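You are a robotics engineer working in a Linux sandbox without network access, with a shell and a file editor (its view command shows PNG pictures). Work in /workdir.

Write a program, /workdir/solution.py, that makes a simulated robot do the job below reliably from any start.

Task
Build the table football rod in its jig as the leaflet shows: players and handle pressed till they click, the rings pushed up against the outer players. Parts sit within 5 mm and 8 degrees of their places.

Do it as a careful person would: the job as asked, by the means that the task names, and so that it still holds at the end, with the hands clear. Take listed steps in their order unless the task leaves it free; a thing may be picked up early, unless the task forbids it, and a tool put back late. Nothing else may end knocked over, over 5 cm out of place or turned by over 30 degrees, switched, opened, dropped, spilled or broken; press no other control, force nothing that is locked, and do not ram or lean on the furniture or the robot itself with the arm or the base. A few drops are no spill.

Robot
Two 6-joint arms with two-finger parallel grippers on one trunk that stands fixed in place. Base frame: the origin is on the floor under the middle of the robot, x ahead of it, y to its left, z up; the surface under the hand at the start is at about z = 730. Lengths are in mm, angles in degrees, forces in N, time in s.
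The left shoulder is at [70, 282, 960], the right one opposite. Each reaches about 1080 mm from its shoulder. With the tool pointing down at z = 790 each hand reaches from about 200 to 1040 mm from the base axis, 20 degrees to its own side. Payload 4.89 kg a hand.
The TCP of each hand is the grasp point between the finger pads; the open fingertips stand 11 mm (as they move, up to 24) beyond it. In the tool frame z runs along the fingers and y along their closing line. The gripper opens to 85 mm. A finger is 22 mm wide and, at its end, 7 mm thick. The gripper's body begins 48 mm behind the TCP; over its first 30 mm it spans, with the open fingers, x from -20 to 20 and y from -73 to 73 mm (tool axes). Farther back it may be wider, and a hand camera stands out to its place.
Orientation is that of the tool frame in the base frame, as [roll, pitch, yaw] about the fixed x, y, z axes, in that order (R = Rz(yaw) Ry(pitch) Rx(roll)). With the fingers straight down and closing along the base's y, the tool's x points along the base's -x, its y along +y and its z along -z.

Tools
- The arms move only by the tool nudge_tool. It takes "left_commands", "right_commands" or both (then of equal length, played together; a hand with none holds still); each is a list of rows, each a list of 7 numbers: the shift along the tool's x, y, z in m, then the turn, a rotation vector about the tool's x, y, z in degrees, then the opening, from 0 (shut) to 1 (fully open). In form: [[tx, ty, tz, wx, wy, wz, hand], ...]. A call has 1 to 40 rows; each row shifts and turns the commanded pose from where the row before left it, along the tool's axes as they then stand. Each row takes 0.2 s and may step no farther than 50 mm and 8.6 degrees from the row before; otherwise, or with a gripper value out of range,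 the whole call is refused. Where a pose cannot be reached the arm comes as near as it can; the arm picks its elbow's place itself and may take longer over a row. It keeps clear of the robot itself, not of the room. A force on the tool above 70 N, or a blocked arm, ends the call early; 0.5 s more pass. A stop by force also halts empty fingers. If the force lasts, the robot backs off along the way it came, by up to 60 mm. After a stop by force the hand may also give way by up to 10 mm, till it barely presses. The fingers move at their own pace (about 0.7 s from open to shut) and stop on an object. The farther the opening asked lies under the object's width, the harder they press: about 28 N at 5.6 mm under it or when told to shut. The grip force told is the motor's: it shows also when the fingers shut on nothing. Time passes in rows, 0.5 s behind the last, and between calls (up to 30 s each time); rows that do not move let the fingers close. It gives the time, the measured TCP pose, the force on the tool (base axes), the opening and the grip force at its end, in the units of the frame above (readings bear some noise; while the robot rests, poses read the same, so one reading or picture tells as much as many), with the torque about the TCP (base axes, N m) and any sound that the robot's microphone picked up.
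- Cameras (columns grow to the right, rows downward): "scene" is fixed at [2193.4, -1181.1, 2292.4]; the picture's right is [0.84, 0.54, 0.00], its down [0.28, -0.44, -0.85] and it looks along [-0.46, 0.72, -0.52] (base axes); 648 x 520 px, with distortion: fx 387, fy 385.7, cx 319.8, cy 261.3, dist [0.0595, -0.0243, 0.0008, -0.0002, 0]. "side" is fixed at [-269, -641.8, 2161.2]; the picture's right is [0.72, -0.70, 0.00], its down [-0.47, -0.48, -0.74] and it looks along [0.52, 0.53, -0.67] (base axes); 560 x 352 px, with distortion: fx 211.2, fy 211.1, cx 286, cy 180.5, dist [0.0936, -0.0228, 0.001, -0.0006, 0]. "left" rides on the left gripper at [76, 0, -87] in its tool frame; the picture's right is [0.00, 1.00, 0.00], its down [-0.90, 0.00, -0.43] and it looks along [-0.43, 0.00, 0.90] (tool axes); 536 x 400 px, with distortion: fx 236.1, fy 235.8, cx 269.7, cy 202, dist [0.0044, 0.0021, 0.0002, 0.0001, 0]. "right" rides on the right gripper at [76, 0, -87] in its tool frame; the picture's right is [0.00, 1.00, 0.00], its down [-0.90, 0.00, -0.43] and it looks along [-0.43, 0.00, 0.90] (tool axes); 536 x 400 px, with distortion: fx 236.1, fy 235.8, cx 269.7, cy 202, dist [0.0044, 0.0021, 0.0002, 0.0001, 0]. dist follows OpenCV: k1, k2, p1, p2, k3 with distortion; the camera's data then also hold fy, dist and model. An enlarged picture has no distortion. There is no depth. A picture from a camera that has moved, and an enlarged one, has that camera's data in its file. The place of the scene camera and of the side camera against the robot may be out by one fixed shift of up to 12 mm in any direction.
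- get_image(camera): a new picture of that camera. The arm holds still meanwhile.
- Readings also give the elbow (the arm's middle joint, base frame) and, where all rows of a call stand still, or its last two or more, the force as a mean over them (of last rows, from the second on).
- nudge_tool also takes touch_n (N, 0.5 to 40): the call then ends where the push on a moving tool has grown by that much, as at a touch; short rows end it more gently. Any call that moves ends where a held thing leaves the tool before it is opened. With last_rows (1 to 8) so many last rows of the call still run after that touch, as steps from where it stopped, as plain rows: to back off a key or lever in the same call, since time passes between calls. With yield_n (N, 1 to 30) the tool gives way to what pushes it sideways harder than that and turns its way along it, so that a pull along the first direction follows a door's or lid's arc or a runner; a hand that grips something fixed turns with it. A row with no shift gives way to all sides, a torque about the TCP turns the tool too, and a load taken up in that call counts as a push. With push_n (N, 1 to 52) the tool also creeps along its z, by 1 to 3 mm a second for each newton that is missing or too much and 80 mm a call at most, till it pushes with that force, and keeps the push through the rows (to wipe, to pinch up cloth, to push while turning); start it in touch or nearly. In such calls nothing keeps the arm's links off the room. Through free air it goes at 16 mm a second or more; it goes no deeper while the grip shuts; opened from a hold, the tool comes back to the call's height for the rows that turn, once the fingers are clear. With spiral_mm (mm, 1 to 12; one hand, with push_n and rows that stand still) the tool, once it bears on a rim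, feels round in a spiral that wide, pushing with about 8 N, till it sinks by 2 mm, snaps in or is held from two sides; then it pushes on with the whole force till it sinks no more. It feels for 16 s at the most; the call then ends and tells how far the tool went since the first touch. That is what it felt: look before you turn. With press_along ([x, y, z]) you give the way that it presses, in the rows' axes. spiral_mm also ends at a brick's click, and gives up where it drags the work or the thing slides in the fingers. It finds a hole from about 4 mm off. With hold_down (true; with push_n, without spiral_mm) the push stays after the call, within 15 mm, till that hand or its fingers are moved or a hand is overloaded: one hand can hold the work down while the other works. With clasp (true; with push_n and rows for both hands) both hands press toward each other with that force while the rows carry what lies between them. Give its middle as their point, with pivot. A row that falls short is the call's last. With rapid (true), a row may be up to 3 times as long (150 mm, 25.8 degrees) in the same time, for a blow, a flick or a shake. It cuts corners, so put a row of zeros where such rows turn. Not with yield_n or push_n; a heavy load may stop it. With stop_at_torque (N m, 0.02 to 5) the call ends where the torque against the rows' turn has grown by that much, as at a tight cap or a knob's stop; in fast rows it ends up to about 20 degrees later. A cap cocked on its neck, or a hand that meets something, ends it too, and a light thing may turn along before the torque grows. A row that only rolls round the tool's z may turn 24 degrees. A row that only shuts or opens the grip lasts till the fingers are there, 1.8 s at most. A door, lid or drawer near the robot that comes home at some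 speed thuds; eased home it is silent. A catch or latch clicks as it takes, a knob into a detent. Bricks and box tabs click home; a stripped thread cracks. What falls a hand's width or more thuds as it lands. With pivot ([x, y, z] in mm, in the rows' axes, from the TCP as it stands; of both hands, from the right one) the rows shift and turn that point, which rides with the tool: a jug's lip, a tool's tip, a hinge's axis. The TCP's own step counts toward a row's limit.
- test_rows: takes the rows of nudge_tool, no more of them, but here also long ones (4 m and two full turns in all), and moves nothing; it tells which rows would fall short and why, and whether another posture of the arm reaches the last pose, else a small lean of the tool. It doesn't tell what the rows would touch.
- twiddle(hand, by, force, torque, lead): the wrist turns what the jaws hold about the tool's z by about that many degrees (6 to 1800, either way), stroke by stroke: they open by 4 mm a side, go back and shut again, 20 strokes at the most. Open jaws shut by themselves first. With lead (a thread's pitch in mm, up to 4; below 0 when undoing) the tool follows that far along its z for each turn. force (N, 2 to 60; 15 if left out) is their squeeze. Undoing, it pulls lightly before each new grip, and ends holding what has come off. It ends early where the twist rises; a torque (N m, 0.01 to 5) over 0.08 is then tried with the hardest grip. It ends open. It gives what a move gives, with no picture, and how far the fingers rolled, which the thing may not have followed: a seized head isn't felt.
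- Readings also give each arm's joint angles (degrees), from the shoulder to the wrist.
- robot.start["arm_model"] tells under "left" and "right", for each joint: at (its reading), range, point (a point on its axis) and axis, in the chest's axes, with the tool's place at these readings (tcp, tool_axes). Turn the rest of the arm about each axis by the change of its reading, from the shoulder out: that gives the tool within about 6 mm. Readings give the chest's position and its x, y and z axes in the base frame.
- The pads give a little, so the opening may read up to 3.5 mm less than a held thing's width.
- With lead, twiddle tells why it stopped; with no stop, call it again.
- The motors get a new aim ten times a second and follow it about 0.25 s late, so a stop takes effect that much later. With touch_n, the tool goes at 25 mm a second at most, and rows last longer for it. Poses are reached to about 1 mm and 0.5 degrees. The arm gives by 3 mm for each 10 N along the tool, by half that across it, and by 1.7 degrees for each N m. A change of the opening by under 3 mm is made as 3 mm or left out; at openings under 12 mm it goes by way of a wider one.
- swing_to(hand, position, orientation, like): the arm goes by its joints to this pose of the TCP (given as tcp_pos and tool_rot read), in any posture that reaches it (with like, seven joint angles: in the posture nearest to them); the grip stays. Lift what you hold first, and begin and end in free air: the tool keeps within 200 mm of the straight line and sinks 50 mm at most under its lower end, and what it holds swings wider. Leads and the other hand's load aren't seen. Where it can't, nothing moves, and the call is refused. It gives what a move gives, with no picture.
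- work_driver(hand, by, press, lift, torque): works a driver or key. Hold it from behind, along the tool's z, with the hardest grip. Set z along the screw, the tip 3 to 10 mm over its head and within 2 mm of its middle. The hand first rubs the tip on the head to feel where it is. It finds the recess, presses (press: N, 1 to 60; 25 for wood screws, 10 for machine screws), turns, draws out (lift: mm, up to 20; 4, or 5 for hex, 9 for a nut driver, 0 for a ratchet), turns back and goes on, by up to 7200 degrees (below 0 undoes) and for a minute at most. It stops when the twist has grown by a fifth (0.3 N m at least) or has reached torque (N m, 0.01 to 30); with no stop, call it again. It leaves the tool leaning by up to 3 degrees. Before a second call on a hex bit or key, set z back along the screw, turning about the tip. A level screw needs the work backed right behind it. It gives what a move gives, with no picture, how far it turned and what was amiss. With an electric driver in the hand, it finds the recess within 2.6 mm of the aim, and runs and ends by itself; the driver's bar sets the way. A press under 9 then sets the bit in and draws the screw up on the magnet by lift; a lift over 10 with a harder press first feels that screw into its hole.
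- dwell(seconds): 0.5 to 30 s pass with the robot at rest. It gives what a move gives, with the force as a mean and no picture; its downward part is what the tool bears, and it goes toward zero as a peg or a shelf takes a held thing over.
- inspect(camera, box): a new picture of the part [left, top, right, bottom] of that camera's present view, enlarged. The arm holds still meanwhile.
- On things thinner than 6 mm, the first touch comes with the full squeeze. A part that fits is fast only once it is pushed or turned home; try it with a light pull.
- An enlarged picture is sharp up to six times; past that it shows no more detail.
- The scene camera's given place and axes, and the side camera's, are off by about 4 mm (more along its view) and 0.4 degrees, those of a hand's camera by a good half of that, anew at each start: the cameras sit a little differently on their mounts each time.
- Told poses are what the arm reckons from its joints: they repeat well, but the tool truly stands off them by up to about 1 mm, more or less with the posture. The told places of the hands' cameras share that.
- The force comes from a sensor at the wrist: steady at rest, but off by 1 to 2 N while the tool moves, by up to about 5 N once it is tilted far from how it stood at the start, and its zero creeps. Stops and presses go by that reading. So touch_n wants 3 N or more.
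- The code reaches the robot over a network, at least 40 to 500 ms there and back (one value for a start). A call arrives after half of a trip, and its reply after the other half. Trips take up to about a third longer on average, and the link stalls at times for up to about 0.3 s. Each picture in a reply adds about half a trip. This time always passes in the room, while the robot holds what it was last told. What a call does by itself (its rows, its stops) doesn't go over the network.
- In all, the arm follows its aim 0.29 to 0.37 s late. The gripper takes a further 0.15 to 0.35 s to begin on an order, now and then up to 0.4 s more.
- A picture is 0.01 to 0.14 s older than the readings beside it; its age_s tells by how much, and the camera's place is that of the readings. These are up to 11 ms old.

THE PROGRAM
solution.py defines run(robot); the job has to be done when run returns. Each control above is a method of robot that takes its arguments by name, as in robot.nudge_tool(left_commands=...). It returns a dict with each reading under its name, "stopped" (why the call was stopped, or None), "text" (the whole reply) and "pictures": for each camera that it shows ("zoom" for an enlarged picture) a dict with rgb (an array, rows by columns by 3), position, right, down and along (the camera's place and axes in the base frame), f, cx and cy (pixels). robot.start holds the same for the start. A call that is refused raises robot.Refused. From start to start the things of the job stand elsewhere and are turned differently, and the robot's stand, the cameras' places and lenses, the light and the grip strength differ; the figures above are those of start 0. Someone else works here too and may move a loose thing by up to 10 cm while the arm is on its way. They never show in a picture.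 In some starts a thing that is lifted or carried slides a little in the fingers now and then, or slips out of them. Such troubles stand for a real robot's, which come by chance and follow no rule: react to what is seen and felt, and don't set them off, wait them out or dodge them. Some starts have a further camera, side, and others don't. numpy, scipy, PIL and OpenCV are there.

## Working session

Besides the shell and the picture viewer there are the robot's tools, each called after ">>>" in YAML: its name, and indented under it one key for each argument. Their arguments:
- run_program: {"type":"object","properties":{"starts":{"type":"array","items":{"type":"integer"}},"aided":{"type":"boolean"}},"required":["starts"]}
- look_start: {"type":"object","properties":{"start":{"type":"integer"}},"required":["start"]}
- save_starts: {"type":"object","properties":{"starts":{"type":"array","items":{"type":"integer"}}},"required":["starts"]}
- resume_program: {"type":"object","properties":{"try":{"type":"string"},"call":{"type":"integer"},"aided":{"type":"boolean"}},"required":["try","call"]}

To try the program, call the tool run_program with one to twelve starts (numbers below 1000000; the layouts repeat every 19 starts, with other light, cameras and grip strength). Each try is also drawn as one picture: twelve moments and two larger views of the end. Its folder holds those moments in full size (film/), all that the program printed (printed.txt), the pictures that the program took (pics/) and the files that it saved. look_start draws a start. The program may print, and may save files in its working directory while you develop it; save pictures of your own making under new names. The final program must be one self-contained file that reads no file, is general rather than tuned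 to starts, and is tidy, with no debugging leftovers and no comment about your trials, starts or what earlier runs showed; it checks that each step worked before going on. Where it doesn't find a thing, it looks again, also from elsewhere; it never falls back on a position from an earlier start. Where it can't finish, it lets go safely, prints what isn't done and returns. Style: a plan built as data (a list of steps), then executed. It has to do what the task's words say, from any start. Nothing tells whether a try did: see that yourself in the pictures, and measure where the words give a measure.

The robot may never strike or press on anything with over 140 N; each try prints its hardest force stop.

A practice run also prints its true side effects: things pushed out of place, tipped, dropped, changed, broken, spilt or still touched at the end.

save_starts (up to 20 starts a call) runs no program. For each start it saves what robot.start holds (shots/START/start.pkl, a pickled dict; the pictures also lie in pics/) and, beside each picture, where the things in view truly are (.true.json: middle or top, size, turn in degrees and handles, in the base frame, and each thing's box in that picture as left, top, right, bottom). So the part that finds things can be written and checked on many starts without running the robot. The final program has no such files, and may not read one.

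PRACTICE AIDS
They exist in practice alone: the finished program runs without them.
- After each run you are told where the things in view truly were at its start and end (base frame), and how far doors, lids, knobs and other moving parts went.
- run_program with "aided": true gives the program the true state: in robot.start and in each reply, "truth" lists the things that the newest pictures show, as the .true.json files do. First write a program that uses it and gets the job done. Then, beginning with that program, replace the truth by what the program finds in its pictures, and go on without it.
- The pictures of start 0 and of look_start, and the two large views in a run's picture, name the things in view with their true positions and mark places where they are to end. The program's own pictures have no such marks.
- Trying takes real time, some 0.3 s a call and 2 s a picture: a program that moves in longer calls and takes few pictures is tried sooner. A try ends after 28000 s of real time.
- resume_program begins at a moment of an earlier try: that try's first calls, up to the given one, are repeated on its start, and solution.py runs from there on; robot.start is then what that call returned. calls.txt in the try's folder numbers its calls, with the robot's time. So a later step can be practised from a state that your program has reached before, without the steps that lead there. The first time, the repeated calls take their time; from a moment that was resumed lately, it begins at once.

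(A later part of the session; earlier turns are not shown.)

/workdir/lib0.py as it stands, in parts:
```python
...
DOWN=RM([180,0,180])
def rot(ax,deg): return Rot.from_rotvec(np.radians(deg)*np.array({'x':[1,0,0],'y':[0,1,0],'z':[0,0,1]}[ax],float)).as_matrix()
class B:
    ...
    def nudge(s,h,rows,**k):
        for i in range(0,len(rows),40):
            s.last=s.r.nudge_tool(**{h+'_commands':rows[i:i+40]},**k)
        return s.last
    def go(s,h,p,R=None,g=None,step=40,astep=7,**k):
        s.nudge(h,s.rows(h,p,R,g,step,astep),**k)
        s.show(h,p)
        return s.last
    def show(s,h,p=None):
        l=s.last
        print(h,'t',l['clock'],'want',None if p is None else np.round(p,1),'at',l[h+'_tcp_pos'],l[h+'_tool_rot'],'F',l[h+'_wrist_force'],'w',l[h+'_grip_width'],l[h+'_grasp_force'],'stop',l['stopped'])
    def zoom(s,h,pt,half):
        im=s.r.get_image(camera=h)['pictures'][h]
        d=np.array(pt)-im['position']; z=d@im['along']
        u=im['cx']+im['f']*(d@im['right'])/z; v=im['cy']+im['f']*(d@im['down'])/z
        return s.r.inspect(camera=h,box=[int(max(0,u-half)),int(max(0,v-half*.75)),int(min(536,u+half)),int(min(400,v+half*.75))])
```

>>> run_program:
  starts: [1]
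  aided: true

```text
start 1: the program ran to its end; ended at 4 s after 10 calls; force stops 0; side effects: none; picture: runs/003_start1/film.png
truly, at the start (base frame, mm): player back shell middle [395.0, 318.0, 739.0], turned -118.0 degrees; player back shell middle [344.0, -220.0, 739.0], turned -4.0 degrees; player back shell middle [558.0, -427.0, 739.0], turned 103.0 degrees; football rod middle [631.0, -80.0, 758.0], turned 0.0 degrees; spacer middle [572.0, 74.0, 749.0], turned 0.0 degrees; buffer middle [572.0, -74.0, 751.0], turned 91.0 degrees; spacer middle [572.0, 149.0, 749.0], turned 0.0 degrees; buffer middle [572.0, -139.0, 751.0], turned -90.0 degrees; bearing middle [572.0, 5.0, 753.0], turned 180.0 degrees; player front shell middle [325.0, 133.0, 737.0], turned 11.0 degrees; player front shell middle [307.0, -75.0, 737.0], turned -1.0 degrees; player front shell middle [323.0, -465.0, 737.0], turned 11.0 degrees; rod handle middle [572.0, -255.0, 750.0], turned -2.0 degrees; leaflet middle [770.0, -185.0, 863.0], turned -92.0 degrees
truly, at the end (base frame, mm): player back shell middle [395.0, 318.0, 739.0], turned -118.0 degrees; player back shell middle [344.0, -220.0, 739.0], turned -4.0 degrees; player back shell middle [558.0, -427.0, 739.0], turned 103.0 degrees; football rod middle [631.0, -80.0, 758.0], turned 0.0 degrees; spacer middle [572.0, 74.0, 749.0], turned 0.0 degrees; buffer middle [572.0, -74.0, 751.0], turned 91.0 degrees; spacer middle [572.0, 149.0, 749.0], turned 0.0 degrees; buffer middle [572.0, -139.0, 751.0], turned -90.0 degrees; bearing middle [572.0, 5.0, 753.0], turned 180.0 degrees; player front shell middle [325.0, 133.0, 737.0], turned 11.0 degrees; player front shell middle [307.0, -75.0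, 737.0], turned -1.0 degrees; player front shell middle [323.0, -465.0, 737.0], turned 11.0 degrees; rod handle middle [572.0, -255.0, 750.0], turned -2.0 degrees; leaflet middle [770.0, -185.0, 863.0], turned -92.0 degrees
grip_width', 'left_grasp_force', 'left_joint angles', 'left_elbow', 'right_tcp_pos', 'right_tool_rot', 'right_wrist_force', 'right_moment', 'right_grip_width', 'right_grasp_force', 'right_joint angles', 'right_elbow', "right joints allow a turn about the tool's z of", 'chest position', 'chest axes', 'head pan, tilt', 'truth', 'pictures']) dict_keys([])
right t 3.2 want [ 590 -185 1050] at [589.8, -184.5, 1050.8] [179.9, 45.1, 180.0] F [-0.3, -1.1, -1.6] w 85.2 0.2 stop None
taken
dict_keys(['stopped', 'text', 'taken', 'truth', 'pictures']) dict_keys(['right'])
{'position': array([ 474.3, -184.2, 1057.8]), 'right': array([-5.e-04,  1.e+00,  1.e-04]), 'down': array([ 0.3334, -0.    ,  0.9428]), 'along': array([ 9.428e-01,  5.000e-04, -3.334e-01]), 'f': 366.9, 'cx': 267.5, 'cy': 313.0, 'age_s': 0.08, 'rgb': (396, 536, 3)}
{'position': array([ 474.4, -184.2, 1057.8]), 'right': array([-4.e-04,  1.e+00,  0.e+00]), 'down': array([3.334e-01, 1.000e-04, 9.428e-01]), 'along': array([ 9.428e-01,  4.000e-04, -3.334e-01]), 'f': 837.0, 'cx': 496.7, 'cy': 714.2, 'age_s': 0.097, 'rgb': (396, 536, 3)}
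{'position': array([ 474.4, -184.2, 1057.8]), 'right': array([-4.e-04,  1.e+00,  0.e+00]), 'down': array([3.335e-01, 2.000e-04, 9.428e-01]), 'along': array([ 9.428e-01,  4.000e-04, -3.335e-01]), 'f': 837.0, 'cx': 37.0, 'cy': 714.2, 'age_s': 0.081, 'rgb': (396, 536, 3)}
{'position': array([ 474.4, -184.2, 1057.8]), 'right': array([-4.e-04,  1.e+00,  0.e+00]), 'down': array([3.336e-01, 2.000e-04, 9.427e-01]), 'along': array([ 9.427e-01,  4.000e-04, -3.336e-01]), 'f': 834.0, 'cx': 496.1, 'cy': 466.3, 'age_s': 0.074, 'rgb': (396, 536, 3)}
{'position': array([ 474.4, -184.2, 1057.8]), 'right': array([-4.e-04,  1.e+00,  0.e+00]), 'down': array([3.337e-01, 2.000e-04, 9.427e-01]), 'along': array([ 9.427e-01,  4.000e-04, -3.337e-01]), 'f': 833.4, 'cx': 37.9, 'cy': 466.0, 'age_s': 0.101, 'rgb': (396, 536, 3)}
{'position': array([ 474.4, -184.2, 1057.8]), 'right': array([-4.e-04,  1.e+00,  0.e+00]), 'down': array([3.337e-01, 1.000e-04, 9.427e-01]), 'along': array([ 9.427e-01,  4.000e-04, -3.337e-01]), 'f': 832.8, 'cx': 495.8, 'cy': 219.0, 'age_s': 0.075, 'rgb': (396, 536, 3)}
{'position': array([ 474.4, -184.2, 1057.8]), 'right': array([-4.e-04,  1.e+00,  0.e+00]), 'down': array([3.337e-01, 2.000e-04, 9.427e-01]), 'along': array([ 9.427e-01,  4.000e-04, -3.337e-01]), 'f': 832.8, 'cx': 38.0, 'cy': 219.0, 'age_s': 0.102, 'rgb': (396, 536, 3)}
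3.53 times; it has an f, cx and cy of its own
```

```bash
cd /workdir; ls runs/003_start1 runs/003_start1/pics; cat runs/003_start1/calls.txt; sed -n 2,24p runs/003_start1/printed.txt | cut -c1-400; cat > mont.py <<'EOF'
import sys
from PIL import Image
out,cols,rotf=sys.argv[1],int(sys.argv[2]),int(sys.argv[3]); fs=sys.argv[4:]
ims=[Image.open(f).convert('RGB') for f in fs]
w=max(i.width for i in ims);h=max(i.height for i in ims)
W=Image.new('RGB',(w*cols,h*((len(ims)+cols-1)//cols)))
for k,i in enumerate(ims): W.paste(i.rotate(180) if rotf else i,(k%cols*w,k//cols*h))
W.save(out)
EOF
python3 mont.py v/a.png 2 1 $(ls runs/003_start1/pics/*.png | tail -8 | tac)
```

```text
runs/003_start1:
calls.txt
film
film.png
pics
printed.txt
solution.py

runs/003_start1/pics:
000_left.json
000_left.png
000_right.json
000_right.png
000_scene.json
000_scene.png
000_side.json
000_side.png
003_right.json
003_right.png
004_zoom.json
004_zoom.png
005_zoom.json
005_zoom.png
006_zoom.json
006_zoom.png
007_zoom.json
007_zoom.png
008_zoom.json
008_zoom.png
009_zoom.json
009_zoom.png
010_zoom.json
010_zoom.png
1 1.2 s nudge_tool
2 3.2 s nudge_tool
3 3.3 s get_image
4 3.5 s inspect
5 3.6 s inspect
6 3.8 s inspect
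7 3.9 s inspect
8 4.1 s inspect
9 4.2 s inspect
10 4.4 s inspect
right t 1.2 want [ 560 -185 1060] at [560.2, -185.6, 1060.1] [180.0, 9.9, 180.0] F [-0.5, -1.2, -0.1] w 85.2 0.0 stop None
clock: 1.2
left_tcp_pos: [579.3, 368.8, 1073.2]
left_tool_rot: [180.0, 0.0, 179.9]
left_wrist_force: [-0.1, -0.1, 0.2]
left_moment: [-0.01, 0.0, 0.0]
left_grip_width: 85.2
left_grasp_force: 0.1
left_joint angles: [-9.3, 2.5, 0.0, 97.7, 100.2, 90.0, -9.3]
left_elbow: [80.0, 415.9, 1385.1]
right_tcp_pos: [560.2, -185.6, 1060.1]
right_tool_rot: [180.0, 9.9, 180.0]
right_wrist_force: [-0.5, -1.2, -0.1]
right_moment: [0.18, -0.09, 0.02]
right_grip_width: 85.2
right_grasp_force: 0.0
right_joint angles: [12.0, 2.8, 0.0, 102.4, 114.8, 92.0, 11.8]
right_elbow: [78.9, -409.1, 1385.0]
right joints allow a turn about the tool's z of: [160.0, -180.0]
chest position: [-0.1, 0.1, 959.9]
chest axes: [[1.0, 0.0, 0.0001], [0.0, 1.0, 0.0], [-0.0001, 0.0, 1.0]]
head pan, tilt: [-6.5, 57.9]
dict_keys(['stopped', 'text', 'clock', 'left_tcp_pos', 'left_tool_rot', 'left_wrist_force', 'left_moment', 'left_grip_width', 'left_grasp_force', 'left_joint angles', 'left_elbow', 'right_tcp_pos', 'right_tool_rot', 'right_wrist_force', 'right_moment', 'right_grip_width', 'right_grasp_force', 'right_joint angles', 'right_elbow', "right joints allow a turn about the tool's z of", 'chest position', 
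```

View /workdir/v/a.png

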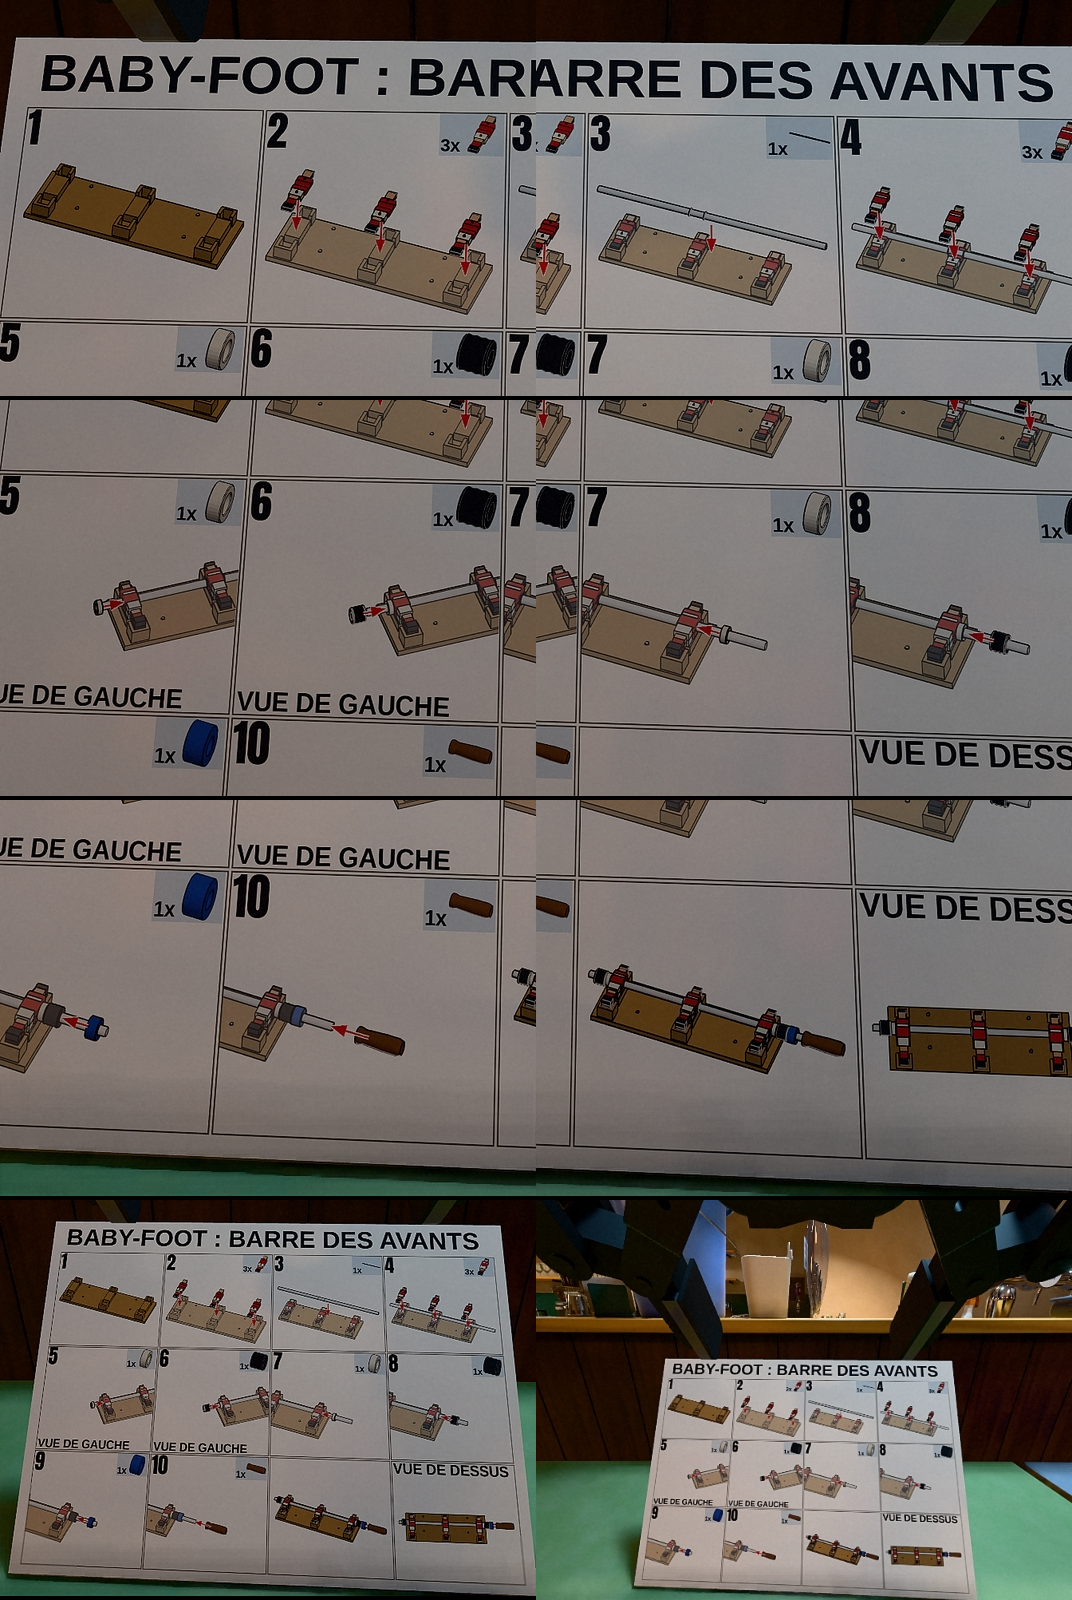

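```bash
cd /workdir; cat lib0.py > solution.py; cat >> solution.py <<'EOF'
def run(robot):
    b=B(robot)
    r=b.go('right',[590,-185,1050],rot('y',-45)@DOWN)
    # panels, in the unrotated picture
    for (u,v) in [(303,185),(234,185),(166,185),(172,50),(95,50),(245,50)]:
        u2=536-(536-u); 
    for (x,y) in [(232,213),(300,213),(368,215),(165,210),(235,352),(312,355),(392,355),(150,350)]:
        u,v=536-x,400-y
        robot.inspect(camera='right',box=[u-42,v-32,u+42,v+32])
    T=robot.start['truth']
    print(T)
    # jig close-ups, camera straight down
    Rv=rot('y',25.5)@DOWN
    def cam_at(p,R,h='right'):
        b.go(h,np.array(p)-R@np.array([76,0,-87]),R)
    cam_at([480,-160,1010],Rv)
    robot.get_image(camera='right')
    cam_at([480,-210,950],Rv)
    robot.get_image(camera='right')
    robot.inspect(camera='right',box=[168,100,368,250])
    cam_at([480,-30,950],Rv)
    robot.get_image(camera='right')
    robot.inspect(camera='right',box=[168,100,368,250])
    cam_at([570,-30,950],Rv)
    robot.get_image(camera='right')
    robot.inspect(camera='right',box=[168,120,368,270])
    cam_at([570,-200,950],Rv)
    robot.get_image(camera='right')
    robot.inspect(camera='right',box=[168,120,368,270])
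    cam_at([344,-220,930],Rv)
    robot.inspect(camera='right',box=[168,120,368,270])
    cam_at([307,-75,930],Rv)
    robot.inspect(camera='right',box=[168,120,368,270])
    cam_at([220,-220,880],DOWN)
    robot.get_image(camera='right')
    b.zoom('right',[344,-220,739],100)
EOF
```

```text
(no output)
```

>>> run_program:
  starts: [1]
  aided: true

```text
start 1: the program ran to its end; ended at 20 s after 31 calls; force stops 0; side effects: none; picture: runs/004_start1/film.png
truly, at the start (base frame, mm): player back shell middle [395.0, 318.0, 739.0], turned -118.0 degrees; player back shell middle [344.0, -220.0, 739.0], turned -4.0 degrees; player back shell middle [558.0, -427.0, 739.0], turned 103.0 degrees; football rod middle [631.0, -80.0, 758.0], turned 0.0 degrees; spacer middle [572.0, 74.0, 749.0], turned 0.0 degrees; buffer middle [572.0, -74.0, 751.0], turned 91.0 degrees; spacer middle [572.0, 149.0, 749.0], turned 0.0 degrees; buffer middle [572.0, -139.0, 751.0], turned -90.0 degrees; bearing middle [572.0, 5.0, 753.0], turned 180.0 degrees; player front shell middle [325.0, 133.0, 737.0], turned 11.0 degrees; player front shell middle [307.0, -75.0, 737.0], turned -1.0 degrees; player front shell middle [323.0, -465.0, 737.0], turned 11.0 degrees; rod handle middle [572.0, -255.0, 750.0], turned -2.0 degrees; leaflet middle [770.0, -185.0, 863.0], turned -92.0 degrees
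truly, at the end (base frame, mm): player back shell middle [395.0, 318.0, 739.0], turned -118.0 degrees; player back shell middle [344.0, -220.0, 739.0], turned -4.0 degrees; player back shell middle [558.0, -427.0, 739.0], turned 103.0 degrees; football rod middle [631.0, -80.0, 758.0], turned 0.0 degrees; spacer middle [572.0, 74.0, 749.0], turned 0.0 degrees; buffer middle [572.0, -74.0, 751.0], turned 91.0 degrees; spacer middle [572.0, 149.0, 749.0], turned 0.0 degrees; buffer middle [572.0, -139.0, 751.0], turned -90.0 degrees; bearing middle [572.0, 5.0, 753.0], turned 180.0 degrees; player front shell middle [325.0, 133.0, 737.0], turned 11.0 degrees; player front shell middle [307.0, -75.0, 737.0], turned -1.0 degrees; player front shell middle [323.0, -465.0, 737.0], turned 11.0 degrees; rod handle middle [572.0, -255.0, 750.0], turned -2.0 degrees
21.0, 600.0], 'yaw': 0.0, 'tilt': 90, 'foot_top_z': [747.0, 769.0]}, {'name': 'spacer', 'centre': [572.0, 74.0, 749.0], 'size': [30.0, 30.0, 12.0], 'yaw': 0.0, 'tilt': 90, 'foot_top_z': [733.0, 764.0]}, {'name': 'buffer', 'centre': [572.0, -74.0, 751.0], 'size': [34.0, 34.0, 28.0], 'yaw': 91.0, 'tilt': 90, 'foot_top_z': [734.0, 768.0]}, {'name': 'spacer', 'centre': [572.0, 149.0, 749.0], 'size': [30.0, 30.0, 12.0], 'yaw': 0.0, 'tilt': 90, 'foot_top_z': [733.0, 764.0]}, {'name': 'buffer', 'centre': [572.0, -139.0, 751.0], 'size': [34.0, 34.0, 28.0], 'yaw': -90.0, 'tilt': 90, 'foot_top_z': [734.0, 768.0]}, {'name': 'bearing', 'centre': [572.0, 5.0, 753.0], 'size': [36.0, 36.0, 20.0], 'yaw': 180.0, 'tilt': 90, 'foot_top_z': [735.0, 771.0]}, {'name': 'player front shell', 'centre': [325.0, 133.0, 737.0], 'size': [34.0, 128.0, 14.0], 'yaw': 11.0, 'tilt': 0, 'foot_top_z': [730.0, 744.0]}, {'name': 'player front shell', 'centre':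 [307.0, -75.0, 737.0], 'size': [34.0, 128.0, 14.0], 'yaw': -1.0, 'tilt': 0, 'foot_top_z': [730.0, 744.0]}, {'name': 'player front shell', 'centre': [323.0, -465.0, 737.0], 'size': [34.0, 128.0, 14.0], 'yaw': 11.0, 'tilt': 0, 'foot_top_z': [730.0, 744.0]}, {'name': 'rod handle', 'centre': [572.0, -255.0, 750.0], 'size': [32.0, 32.0, 100.0], 'yaw': -2.0, 'tilt': 90, 'foot_top_z': [734.0, 766.0]}, {'name': 'leaflet', 'centre': [770.0, -185.0, 863.0], 'size': [420.0, 193.0, 265.0], 'yaw': -92.0, 'tilt': 0, 'foot_top_z': [730.0, 995.0]}]
right t 6.4 want [ 511.1 -160.   898.8] at [511.8, -159.7, 898.2] [-179.8, -25.2, 179.9] F [0.5, -0.5, 1.1] w 85.2 0.0 stop None
right t 7.7 want [ 511.1 -210.   838.8] at [511.4, -209.9, 838.4] [180.0, -25.5, 179.7] F [0.2, -0.2, 0.6] w 85.2 0.0 stop None
right t 9.8 want [511.1 -30.  838.8] at [509.9, -29.4, 839.7] [-180.0, -25.4, -179.6] F [-0.1, -0.1, 0.1] w 85.2 0.1 stop None
right t 11.5 want [601.1 -30.  838.8] at [601.0, -30.6, 837.7] [179.8, -25.9, -180.0] F [-0.3, 0.2, 1.0] w 85.2 0.1 stop None
right t 13.7 want [ 601.1 -200.   838.8] at [600.7, -200.1, 839.5] [-180.0, -25.3, 179.8] F [0.5, -0.7, 0.4] w 85.2 0.0 stop None
right t 16.0 want [ 375.1 -220.   818.8] at [375.5, -220.8, 818.4] [-179.9, -25.3, 179.8] F [-0.5, -0.4, 1.0] w 85.2 0.0 stop None
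right t 17.7 want [338.1 -75.  818.8] at [337.4, -74.4, 819.3] [-179.7, -25.5, -179.9] F [0.2, 0.0, 0.4] w 85.2 0.0 stop None
right t 19.5 want [ 296. -220.  793.] at [296.0, -220.0, 792.7] [179.5, -0.2, -179.8] F [-0.1, -0.2, 0.4] w 85.2 0.0 stop None
```

```bash
cd /workdir; ls runs/004_start1/pics/*.png; python3 mont.py v/a.png 3 1 $(ls runs/004_start1/pics/*.png | tail -n +5| head -8 ); python3 mont.py v/b.png 3 1 $(ls runs/004_start1/pics/*.png | tail -n +13 )
```

```text
runs/004_start1/pics/000_left.png
runs/004_start1/pics/000_right.png
runs/004_start1/pics/000_scene.png
runs/004_start1/pics/000_side.png
runs/004_start1/pics/002_zoom.png
runs/004_start1/pics/003_zoom.png
runs/004_start1/pics/004_zoom.png
runs/004_start1/pics/005_zoom.png
runs/004_start1/pics/006_zoom.png
runs/004_start1/pics/007_zoom.png
runs/004_start1/pics/008_zoom.png
runs/004_start1/pics/009_zoom.png
runs/004_start1/pics/012_right.png
runs/004_start1/pics/014_right.png
runs/004_start1/pics/015_zoom.png
runs/004_start1/pics/017_right.png
runs/004_start1/pics/018_zoom.png
runs/004_start1/pics/021_right.png
runs/004_start1/pics/022_zoom.png
runs/004_start1/pics/024_right.png
runs/004_start1/pics/025_zoom.png
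runs/004_start1/pics/027_zoom.png
runs/004_start1/pics/030_zoom.png
runs/004_start1/pics/032_right.png
runs/004_start1/pics/033_right.png
runs/004_start1/pics/034_zoom.png
```

View /workdir/v/a.png

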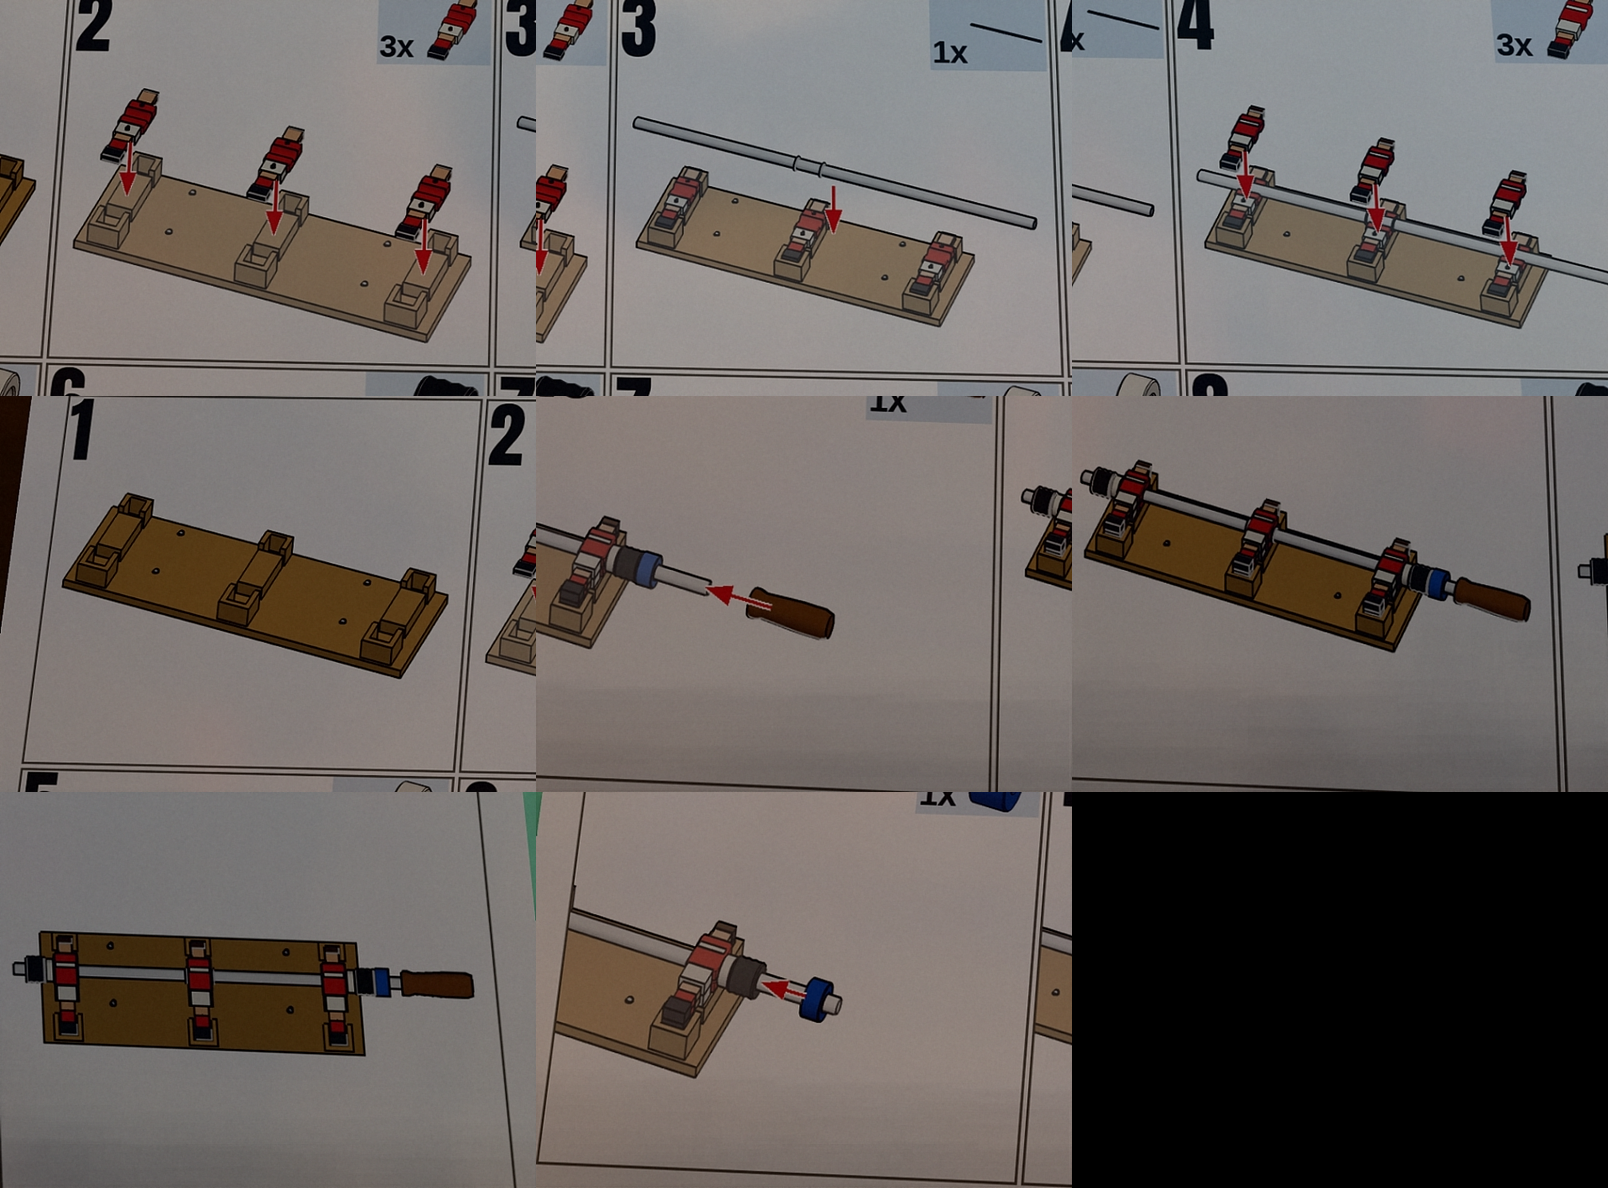

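View /workdir/v/b.png

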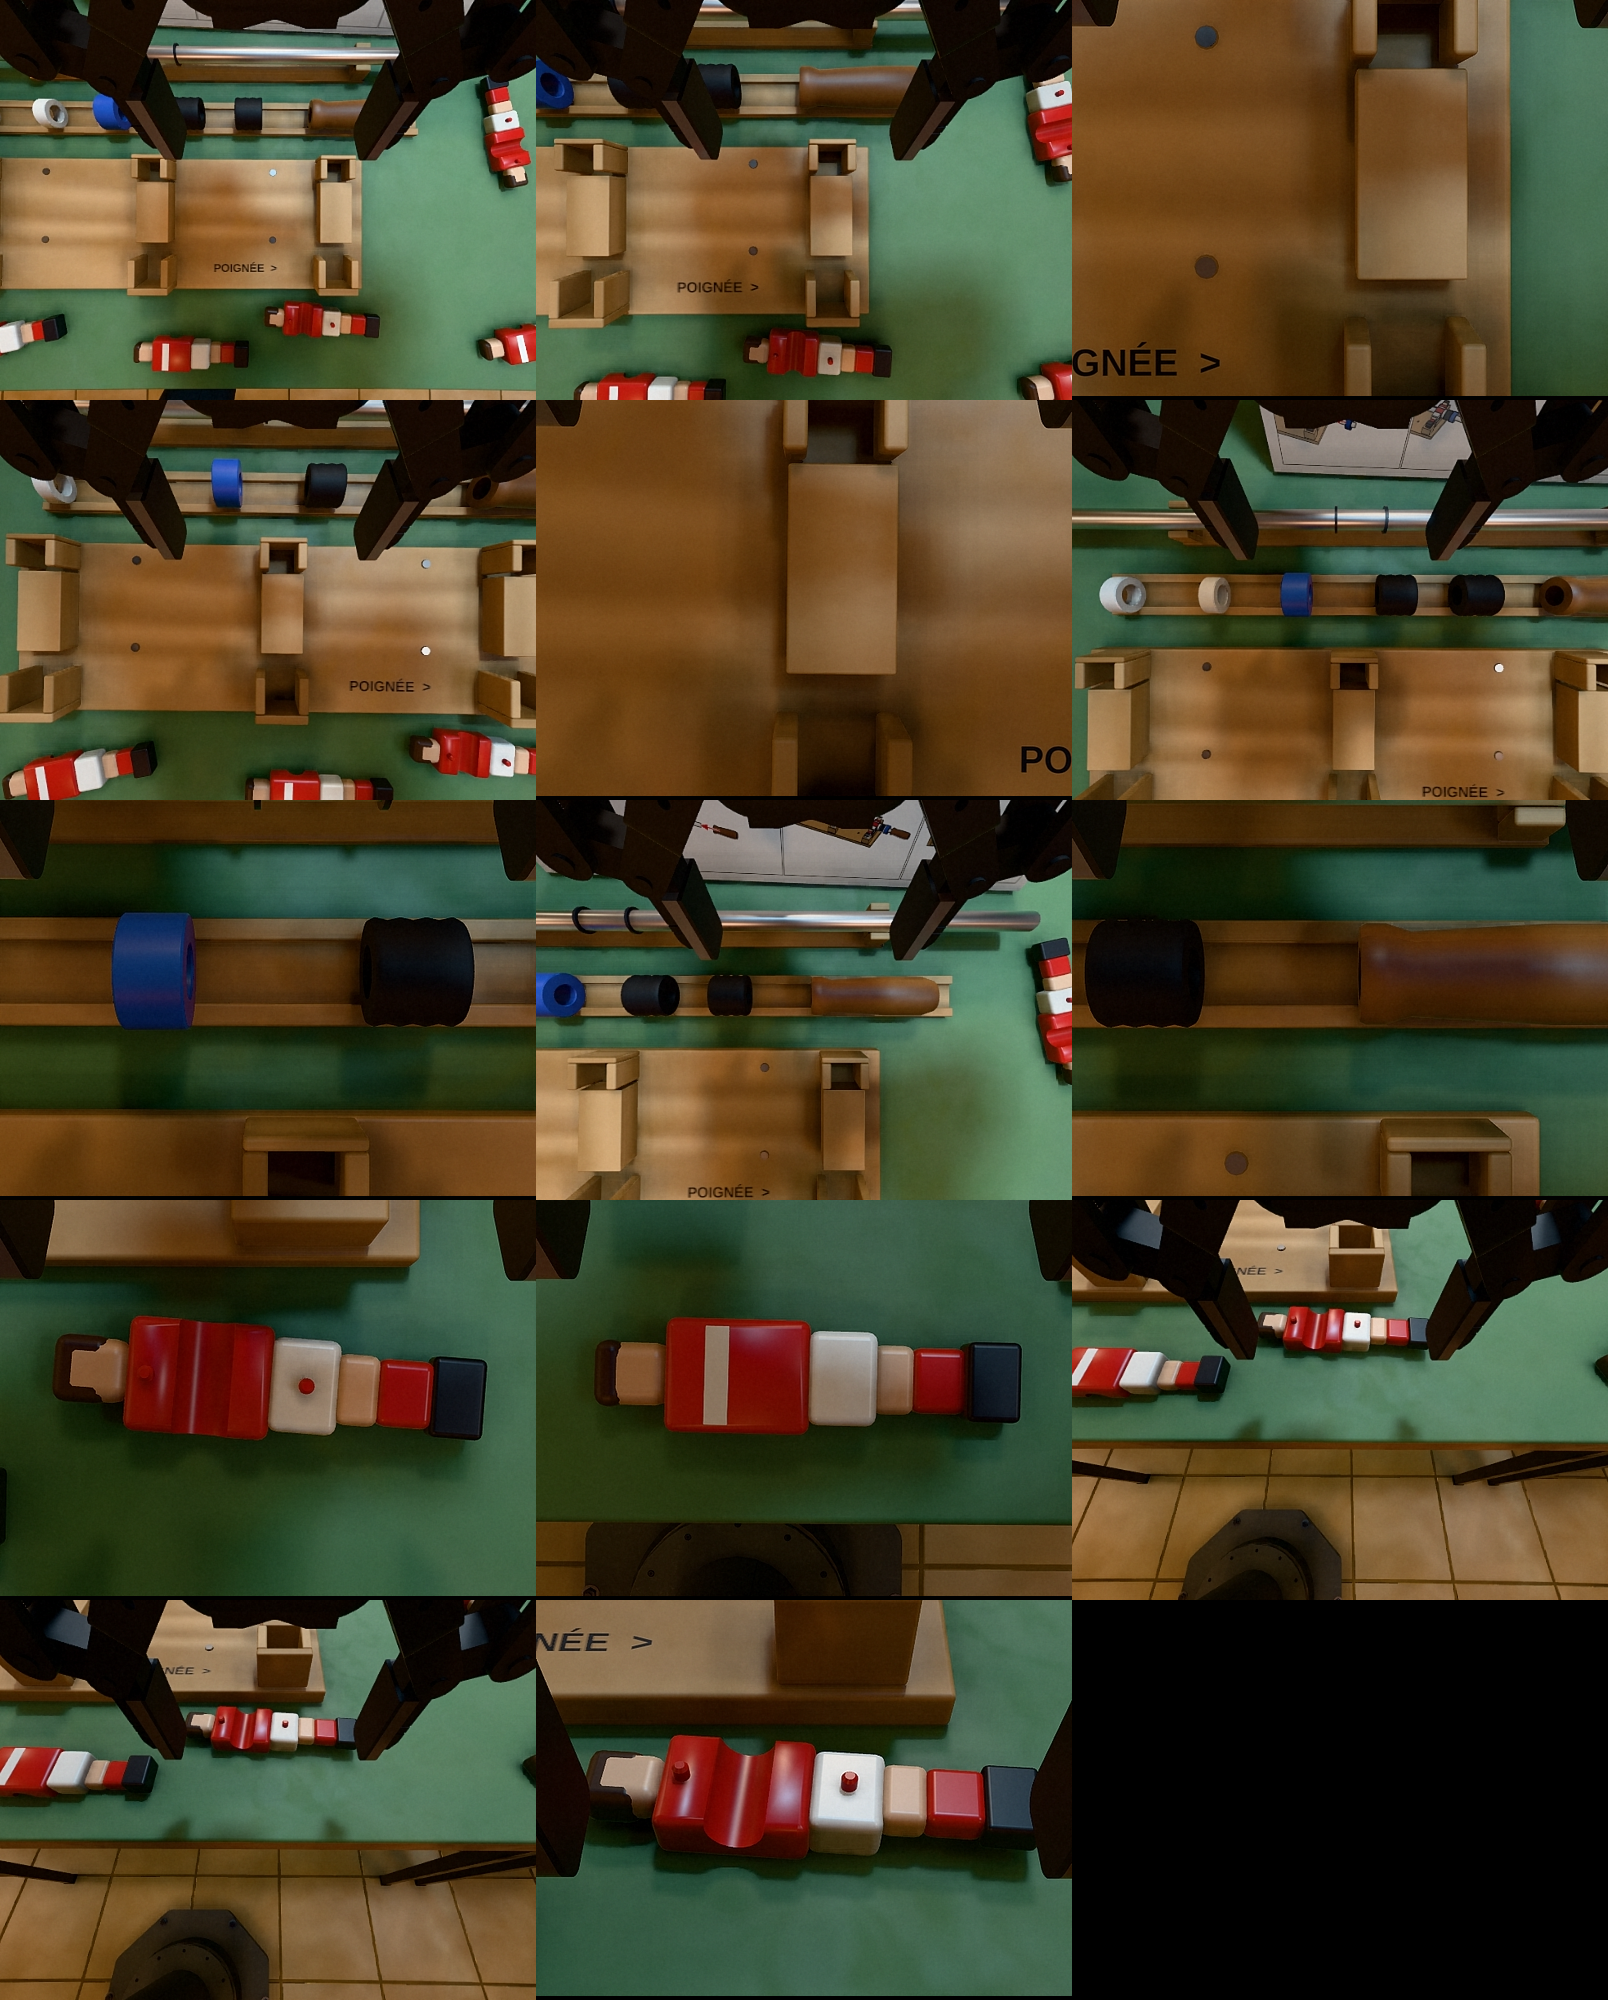

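```bash
cd /workdir; cat > vis.py <<'EOF'
import numpy as np, json, cv2
from PIL import Image
def load(path):
    c=json.load(open(path.replace('.png','.json')))
    c={k:(np.array(v,float) if isinstance(v,list) else v) for k,v in c.items()}
    c['rgb']=np.array(Image.open(path).convert('RGB'))
    return c
def proj(c,P):
    d=np.asarray(P,float)-c['position']
    z=d@c['along']; x=d@c['right']/z; y=d@c['down']/z
    if 'dist' in c:
        k1,k2,p1,p2,k3=c['dist']; r2=x*x+y*y; k=1+k1*r2+k2*r2*r2+k3*r2**3
        x,y=x*k+2*p1*x*y+p2*(r2+2*x*x), y*k+p1*(r2+2*y*y)+2*p2*x*y
    return np.stack([c['cx']+c['f']*x,c['cy']+c.get('fy',c['f'])*y],-1)
def ortho(c,o,a,b,ar,br,res,grid=10):
    """plane through o with axes a (image right), b (image up)"""
    A=np.arange(ar[0],ar[1],res); Bv=np.arange(br[1],br[0],-res)
    P=np.array(o,float)+A[None,:,None]*np.array(a,float)+Bv[:,None,None]*np.array(b,float)
    uv=proj(c,P).astype(np.float32)
    im=cv2.remap(c['rgb'],uv[...,0],uv[...,1],cv2.INTER_CUBIC)
    im=(255*(im/255.)**0.7).astype(np.uint8)
    if grid:
        ov=im.copy()
        for x in np.arange(np.ceil(ar[0]/grid)*grid,ar[1],grid):
            u=int(round((x-ar[0])/res)); cv2.line(ov,(u,0),(u,im.shape[0]),(0,255,255),1); 
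        for y in np.arange(np.ceil(br[0]/grid)*grid,br[1],grid):
            v=int(round((br[1]-y)/res)); cv2.line(ov,(0,v),(im.shape[1],v),(0,255,255),1)
        im=cv2.addWeighted(im,.75,ov,.25,0)
        for x in np.arange(np.ceil(ar[0]/grid)*grid,ar[1],grid):
            u=int(round((x-ar[0])/res)); cv2.putText(im,str(int(x)),(u+1,10),0,.33,(255,255,0),1)
        for y in np.arange(np.ceil(br[0]/grid)*grid,br[1],grid):
            v=int(round((br[1]-y)/res)); cv2.putText(im,str(int(y)),(0,v-1),0,.33,(255,255,0),1)
    return im
def save(p,ims,cols=1):
    h=max(i.shape[0] for i in ims); w=max(i.shape[1] for i in ims)
    W=np.zeros((h*((len(ims)+cols-1)//cols),w*cols,3),np.uint8)
    for k,i in enumerate(ims):
        if i.ndim==2: i=np.stack([i]*3,-1)
        W[k//cols*h:k//cols*h+i.shape[0],k%cols*w:k%cols*w+i.shape[1]]=i
    Image.fromarray(W).save(p)
EOF
cat lib0.py > solution.py; cat >> solution.py <<'EOF'
def run(robot):
    b=B(robot)
    h='right'
    def cam_at(p,R,h='right'):
        b.go(h,np.array(p)-R@np.array([76,0,-87]),R)
    # fingertip length at several openings: touch the table
    b.go(h,[450,-370,800],DOWN)
    for g in (1,0.6,0.4,0.3,0.19,0.0):
        b.go(h,[450,-370,765],DOWN,g=g)
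        b.nudge(h,[[0,0,0,0,0,0,g]]*4)
        r=b.nudge(h,[[0,0,0.002,0,0,0,g]]*16,touch_n=4); b.show(h); print(r['text'].split('\n')[0:2], r['pictures'].keys())
        b.nudge(h,[[0,0,0,0,0,0,g]]*3); b.show(h)
    print(r['text'])
    b.go(h,[450,-370,850],DOWN)
    for p in ([480,-210],[480,-30],[480,-120],[412,-210],[420,-228],[548,-210]):
        b.go(h,[*p,840],DOWN)
        b.go(h,[*p,825],DOWN)
        r=b.nudge(h,[[0,0,0.002,0,0,0,0]]*35,touch_n=4); b.show(h)
        b.nudge(h,[[0,0,0,0,0,0,0]]*3); b.show(h)
        b.go(h,[*p,840],DOWN)
    b.go(h,[480,-350,900],DOWN,g=1)
    Rs=rot('z',90)@rot('y',-30)@DOWN
    cam_at([480,-420,880],Rs)
    b.zoom(h,[480,-210,770],100)
    Rv=rot('z',90)@rot('y',25.5)@DOWN
    b.go(h,[480,-300,900])
    cam_at([480,-210,970],Rv)
    b.zoom(h,[480,-210,770],110)
    cam_at([450,-210,970],Rv)
    b.zoom(h,[430,-210,770],50)
    cam_at([530,-210,970],Rv)
    b.zoom(h,[530,-210,770],50)
    cam_at([480,-270,970],Rv)
    b.zoom(h,[430,-210,770],50)
    b.zoom(h,[530,-210,770],50)
EOF
```

```text
(no output)
```

>>> run_program:
  starts: [1]

```text
start 1: the program ran to its end; ended at 122 s after 75 calls; force stops 0; side effects: none; picture: runs/005_start1/film.png
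truly, at the start (base frame, mm): player back shell middle [395.0, 318.0, 739.0], turned -118.0 degrees; player back shell middle [344.0, -220.0, 739.0], turned -4.0 degrees; player back shell middle [558.0, -427.0, 739.0], turned 103.0 degrees; football rod middle [631.0, -80.0, 758.0], turned 0.0 degrees; spacer middle [572.0, 74.0, 749.0], turned 0.0 degrees; buffer middle [572.0, -74.0, 751.0], turned 91.0 degrees; spacer middle [572.0, 149.0, 749.0], turned 0.0 degrees; buffer middle [572.0, -139.0, 751.0], turned -90.0 degrees; bearing middle [572.0, 5.0, 753.0], turned 180.0 degrees; player front shell middle [325.0, 133.0, 737.0], turned 11.0 degrees; player front shell middle [307.0, -75.0, 737.0], turned -1.0 degrees; player front shell middle [323.0, -465.0, 737.0], turned 11.0 degrees; rod handle middle [572.0, -255.0, 750.0], turned -2.0 degrees; leaflet middle [770.0, -185.0, 863.0], turned -92.0 degrees
truly, at the end (base frame, mm): player back shell middle [395.0, 318.0, 739.0], turned -118.0 degrees; player back shell middle [344.0, -220.0, 739.0], turned -4.0 degrees; player back shell middle [558.0, -427.0, 739.0], turned 103.0 degrees; football rod middle [631.0, -80.0, 758.0], turned 0.0 degrees; spacer middle [572.0, 74.0, 749.0], turned 0.0 degrees; buffer middle [572.0, -74.0, 751.0], turned 91.0 degrees; spacer middle [572.0, 149.0, 749.0], turned 0.0 degrees; buffer middle [572.0, -139.0, 751.0], turned -90.0 degrees; bearing middle [572.0, 5.0, 753.0], turned 180.0 degrees; player front shell middle [325.0, 133.0, 737.0], turned 11.0 degrees; player front shell middle [307.0, -75.0, 737.0], turned -1.0 degrees; player front shell middle [323.0, -465.0, 737.0], turned 11.0 degrees; rod handle middle [572.0, -255.0, 750.0], turned -2.0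 degrees; leaflet middle [770.0, -185.0, 863.0], turned -92.0 degrees
at [412.0, -210.5, 839.8] [179.9, 0.1, -179.9] F [-0.1, -0.5, -0.5] w 0.0 18.5 stop None
right t 89.0 want [ 420 -228  840] at [420.3, -227.0, 839.9] [-179.8, -0.4, -179.9] F [0.4, -0.1, 0.2] w 0.0 18.6 stop None
right t 90.0 want [ 420 -228  825] at [420.0, -228.1, 825.8] [-179.8, 0.2, -179.9] F [-0.4, -0.6, 0.6] w 0.0 19.0 stop None
right t 94.9 want None at [419.9, -228.1, 788.4] [-179.8, 0.2, -179.9] F [0.3, 0.2, 0.6] w 0.0 18.2 stop stopped in row 21 (right hand): the force on the tool changed by as much as was asked; the commanded pose now lies on the row's line, as far along as the tool got
right t 96.3 want None at [419.9, -228.1, 788.4] [-179.8, 0.2, -179.9] F [-0.1, 0.2, -0.2] w 0.0 18.2 stop None
right t 97.5 want [ 420 -228  840] at [419.8, -228.1, 839.7] [179.6, -0.2, 179.6] F [0.2, 0.0, -0.2] w 0.0 18.6 stop None
right t 99.1 want [ 548 -210  840] at [548.3, -209.7, 840.2] [-179.7, -0.1, -179.9] F [-0.3, -0.2, 0.2] w 0.0 18.7 stop None
right t 100.1 want [ 548 -210  825] at [548.6, -209.8, 825.3] [179.8, 0.1, -179.9] F [-0.3, -0.3, 0.5] w 0.0 18.2 stop None
right t 105.6 want None at [547.9, -209.6, 781.7] [179.8, 0.1, -179.9] F [-0.4, -0.4, 0.3] w 0.0 18.0 stop stopped in row 25 (right hand): the force on the tool changed by as much as was asked; the commanded pose now lies on the row's line, as far along as the tool got
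right t 107.0 want None at [547.9, -209.6, 781.7] [179.8, 0.2, -179.9] F [-0.1, -0.3, 0.3] w 0.0 18.8 stop None
right t 108.2 want [ 548 -210  840] at [547.8, -210.0, 839.9] [-179.7, 0.1, -179.9] F [-0.5, 0.1, -0.3] w 0.0 18.1 stop None
right t 110.0 want [ 480 -350  900] at [480.1, -349.6, 899.4] [179.7, 0.0, -179.9] F [-0.5, -0.1, 0.0] w 85.2 0.1 stop None
right t 113.6 want [ 480.  -310.7  842.7] at [479.9, -311.4, 843.5] [-179.9, 29.8, -90.2] F [-0.3, 0.7, 1.9] w 85.2 0.0 stop None
right t 115.1 want [ 480 -300  900] at [480.8, -299.9, 899.6] [-179.9, 29.7, -90.3] F [-0.3, 0.4, 1.4] w 85.2 0.0 stop None
right t 117.5 want [ 480.  -178.9  858.8] at [479.5, -178.6, 859.1] [179.7, -25.4, -89.5] F [-0.2, -0.9, -1.4] w 85.2 0.0 stop None
right t 118.8 want [ 450.  -178.9  858.8] at [450.6, -178.8, 858.6] [-179.6, -25.4, -90.4] F [0.9, -0.1, -1.0] w 85.2 0.1 stop None
right t 120.3 want [ 530.  -178.9  858.8] at [529.4, -179.2, 858.5] [179.6, -25.3, -90.1] F [0.0, -1.0, -1.2] w 85.2 0.0 stop None
right t 121.8 want [ 480.  -238.9  858.8] at [480.3, -239.2, 859.0] [-179.8, -25.8, -89.8] F [0.7, -0.9, -1.7] w 85.2 0.1 stop None
```

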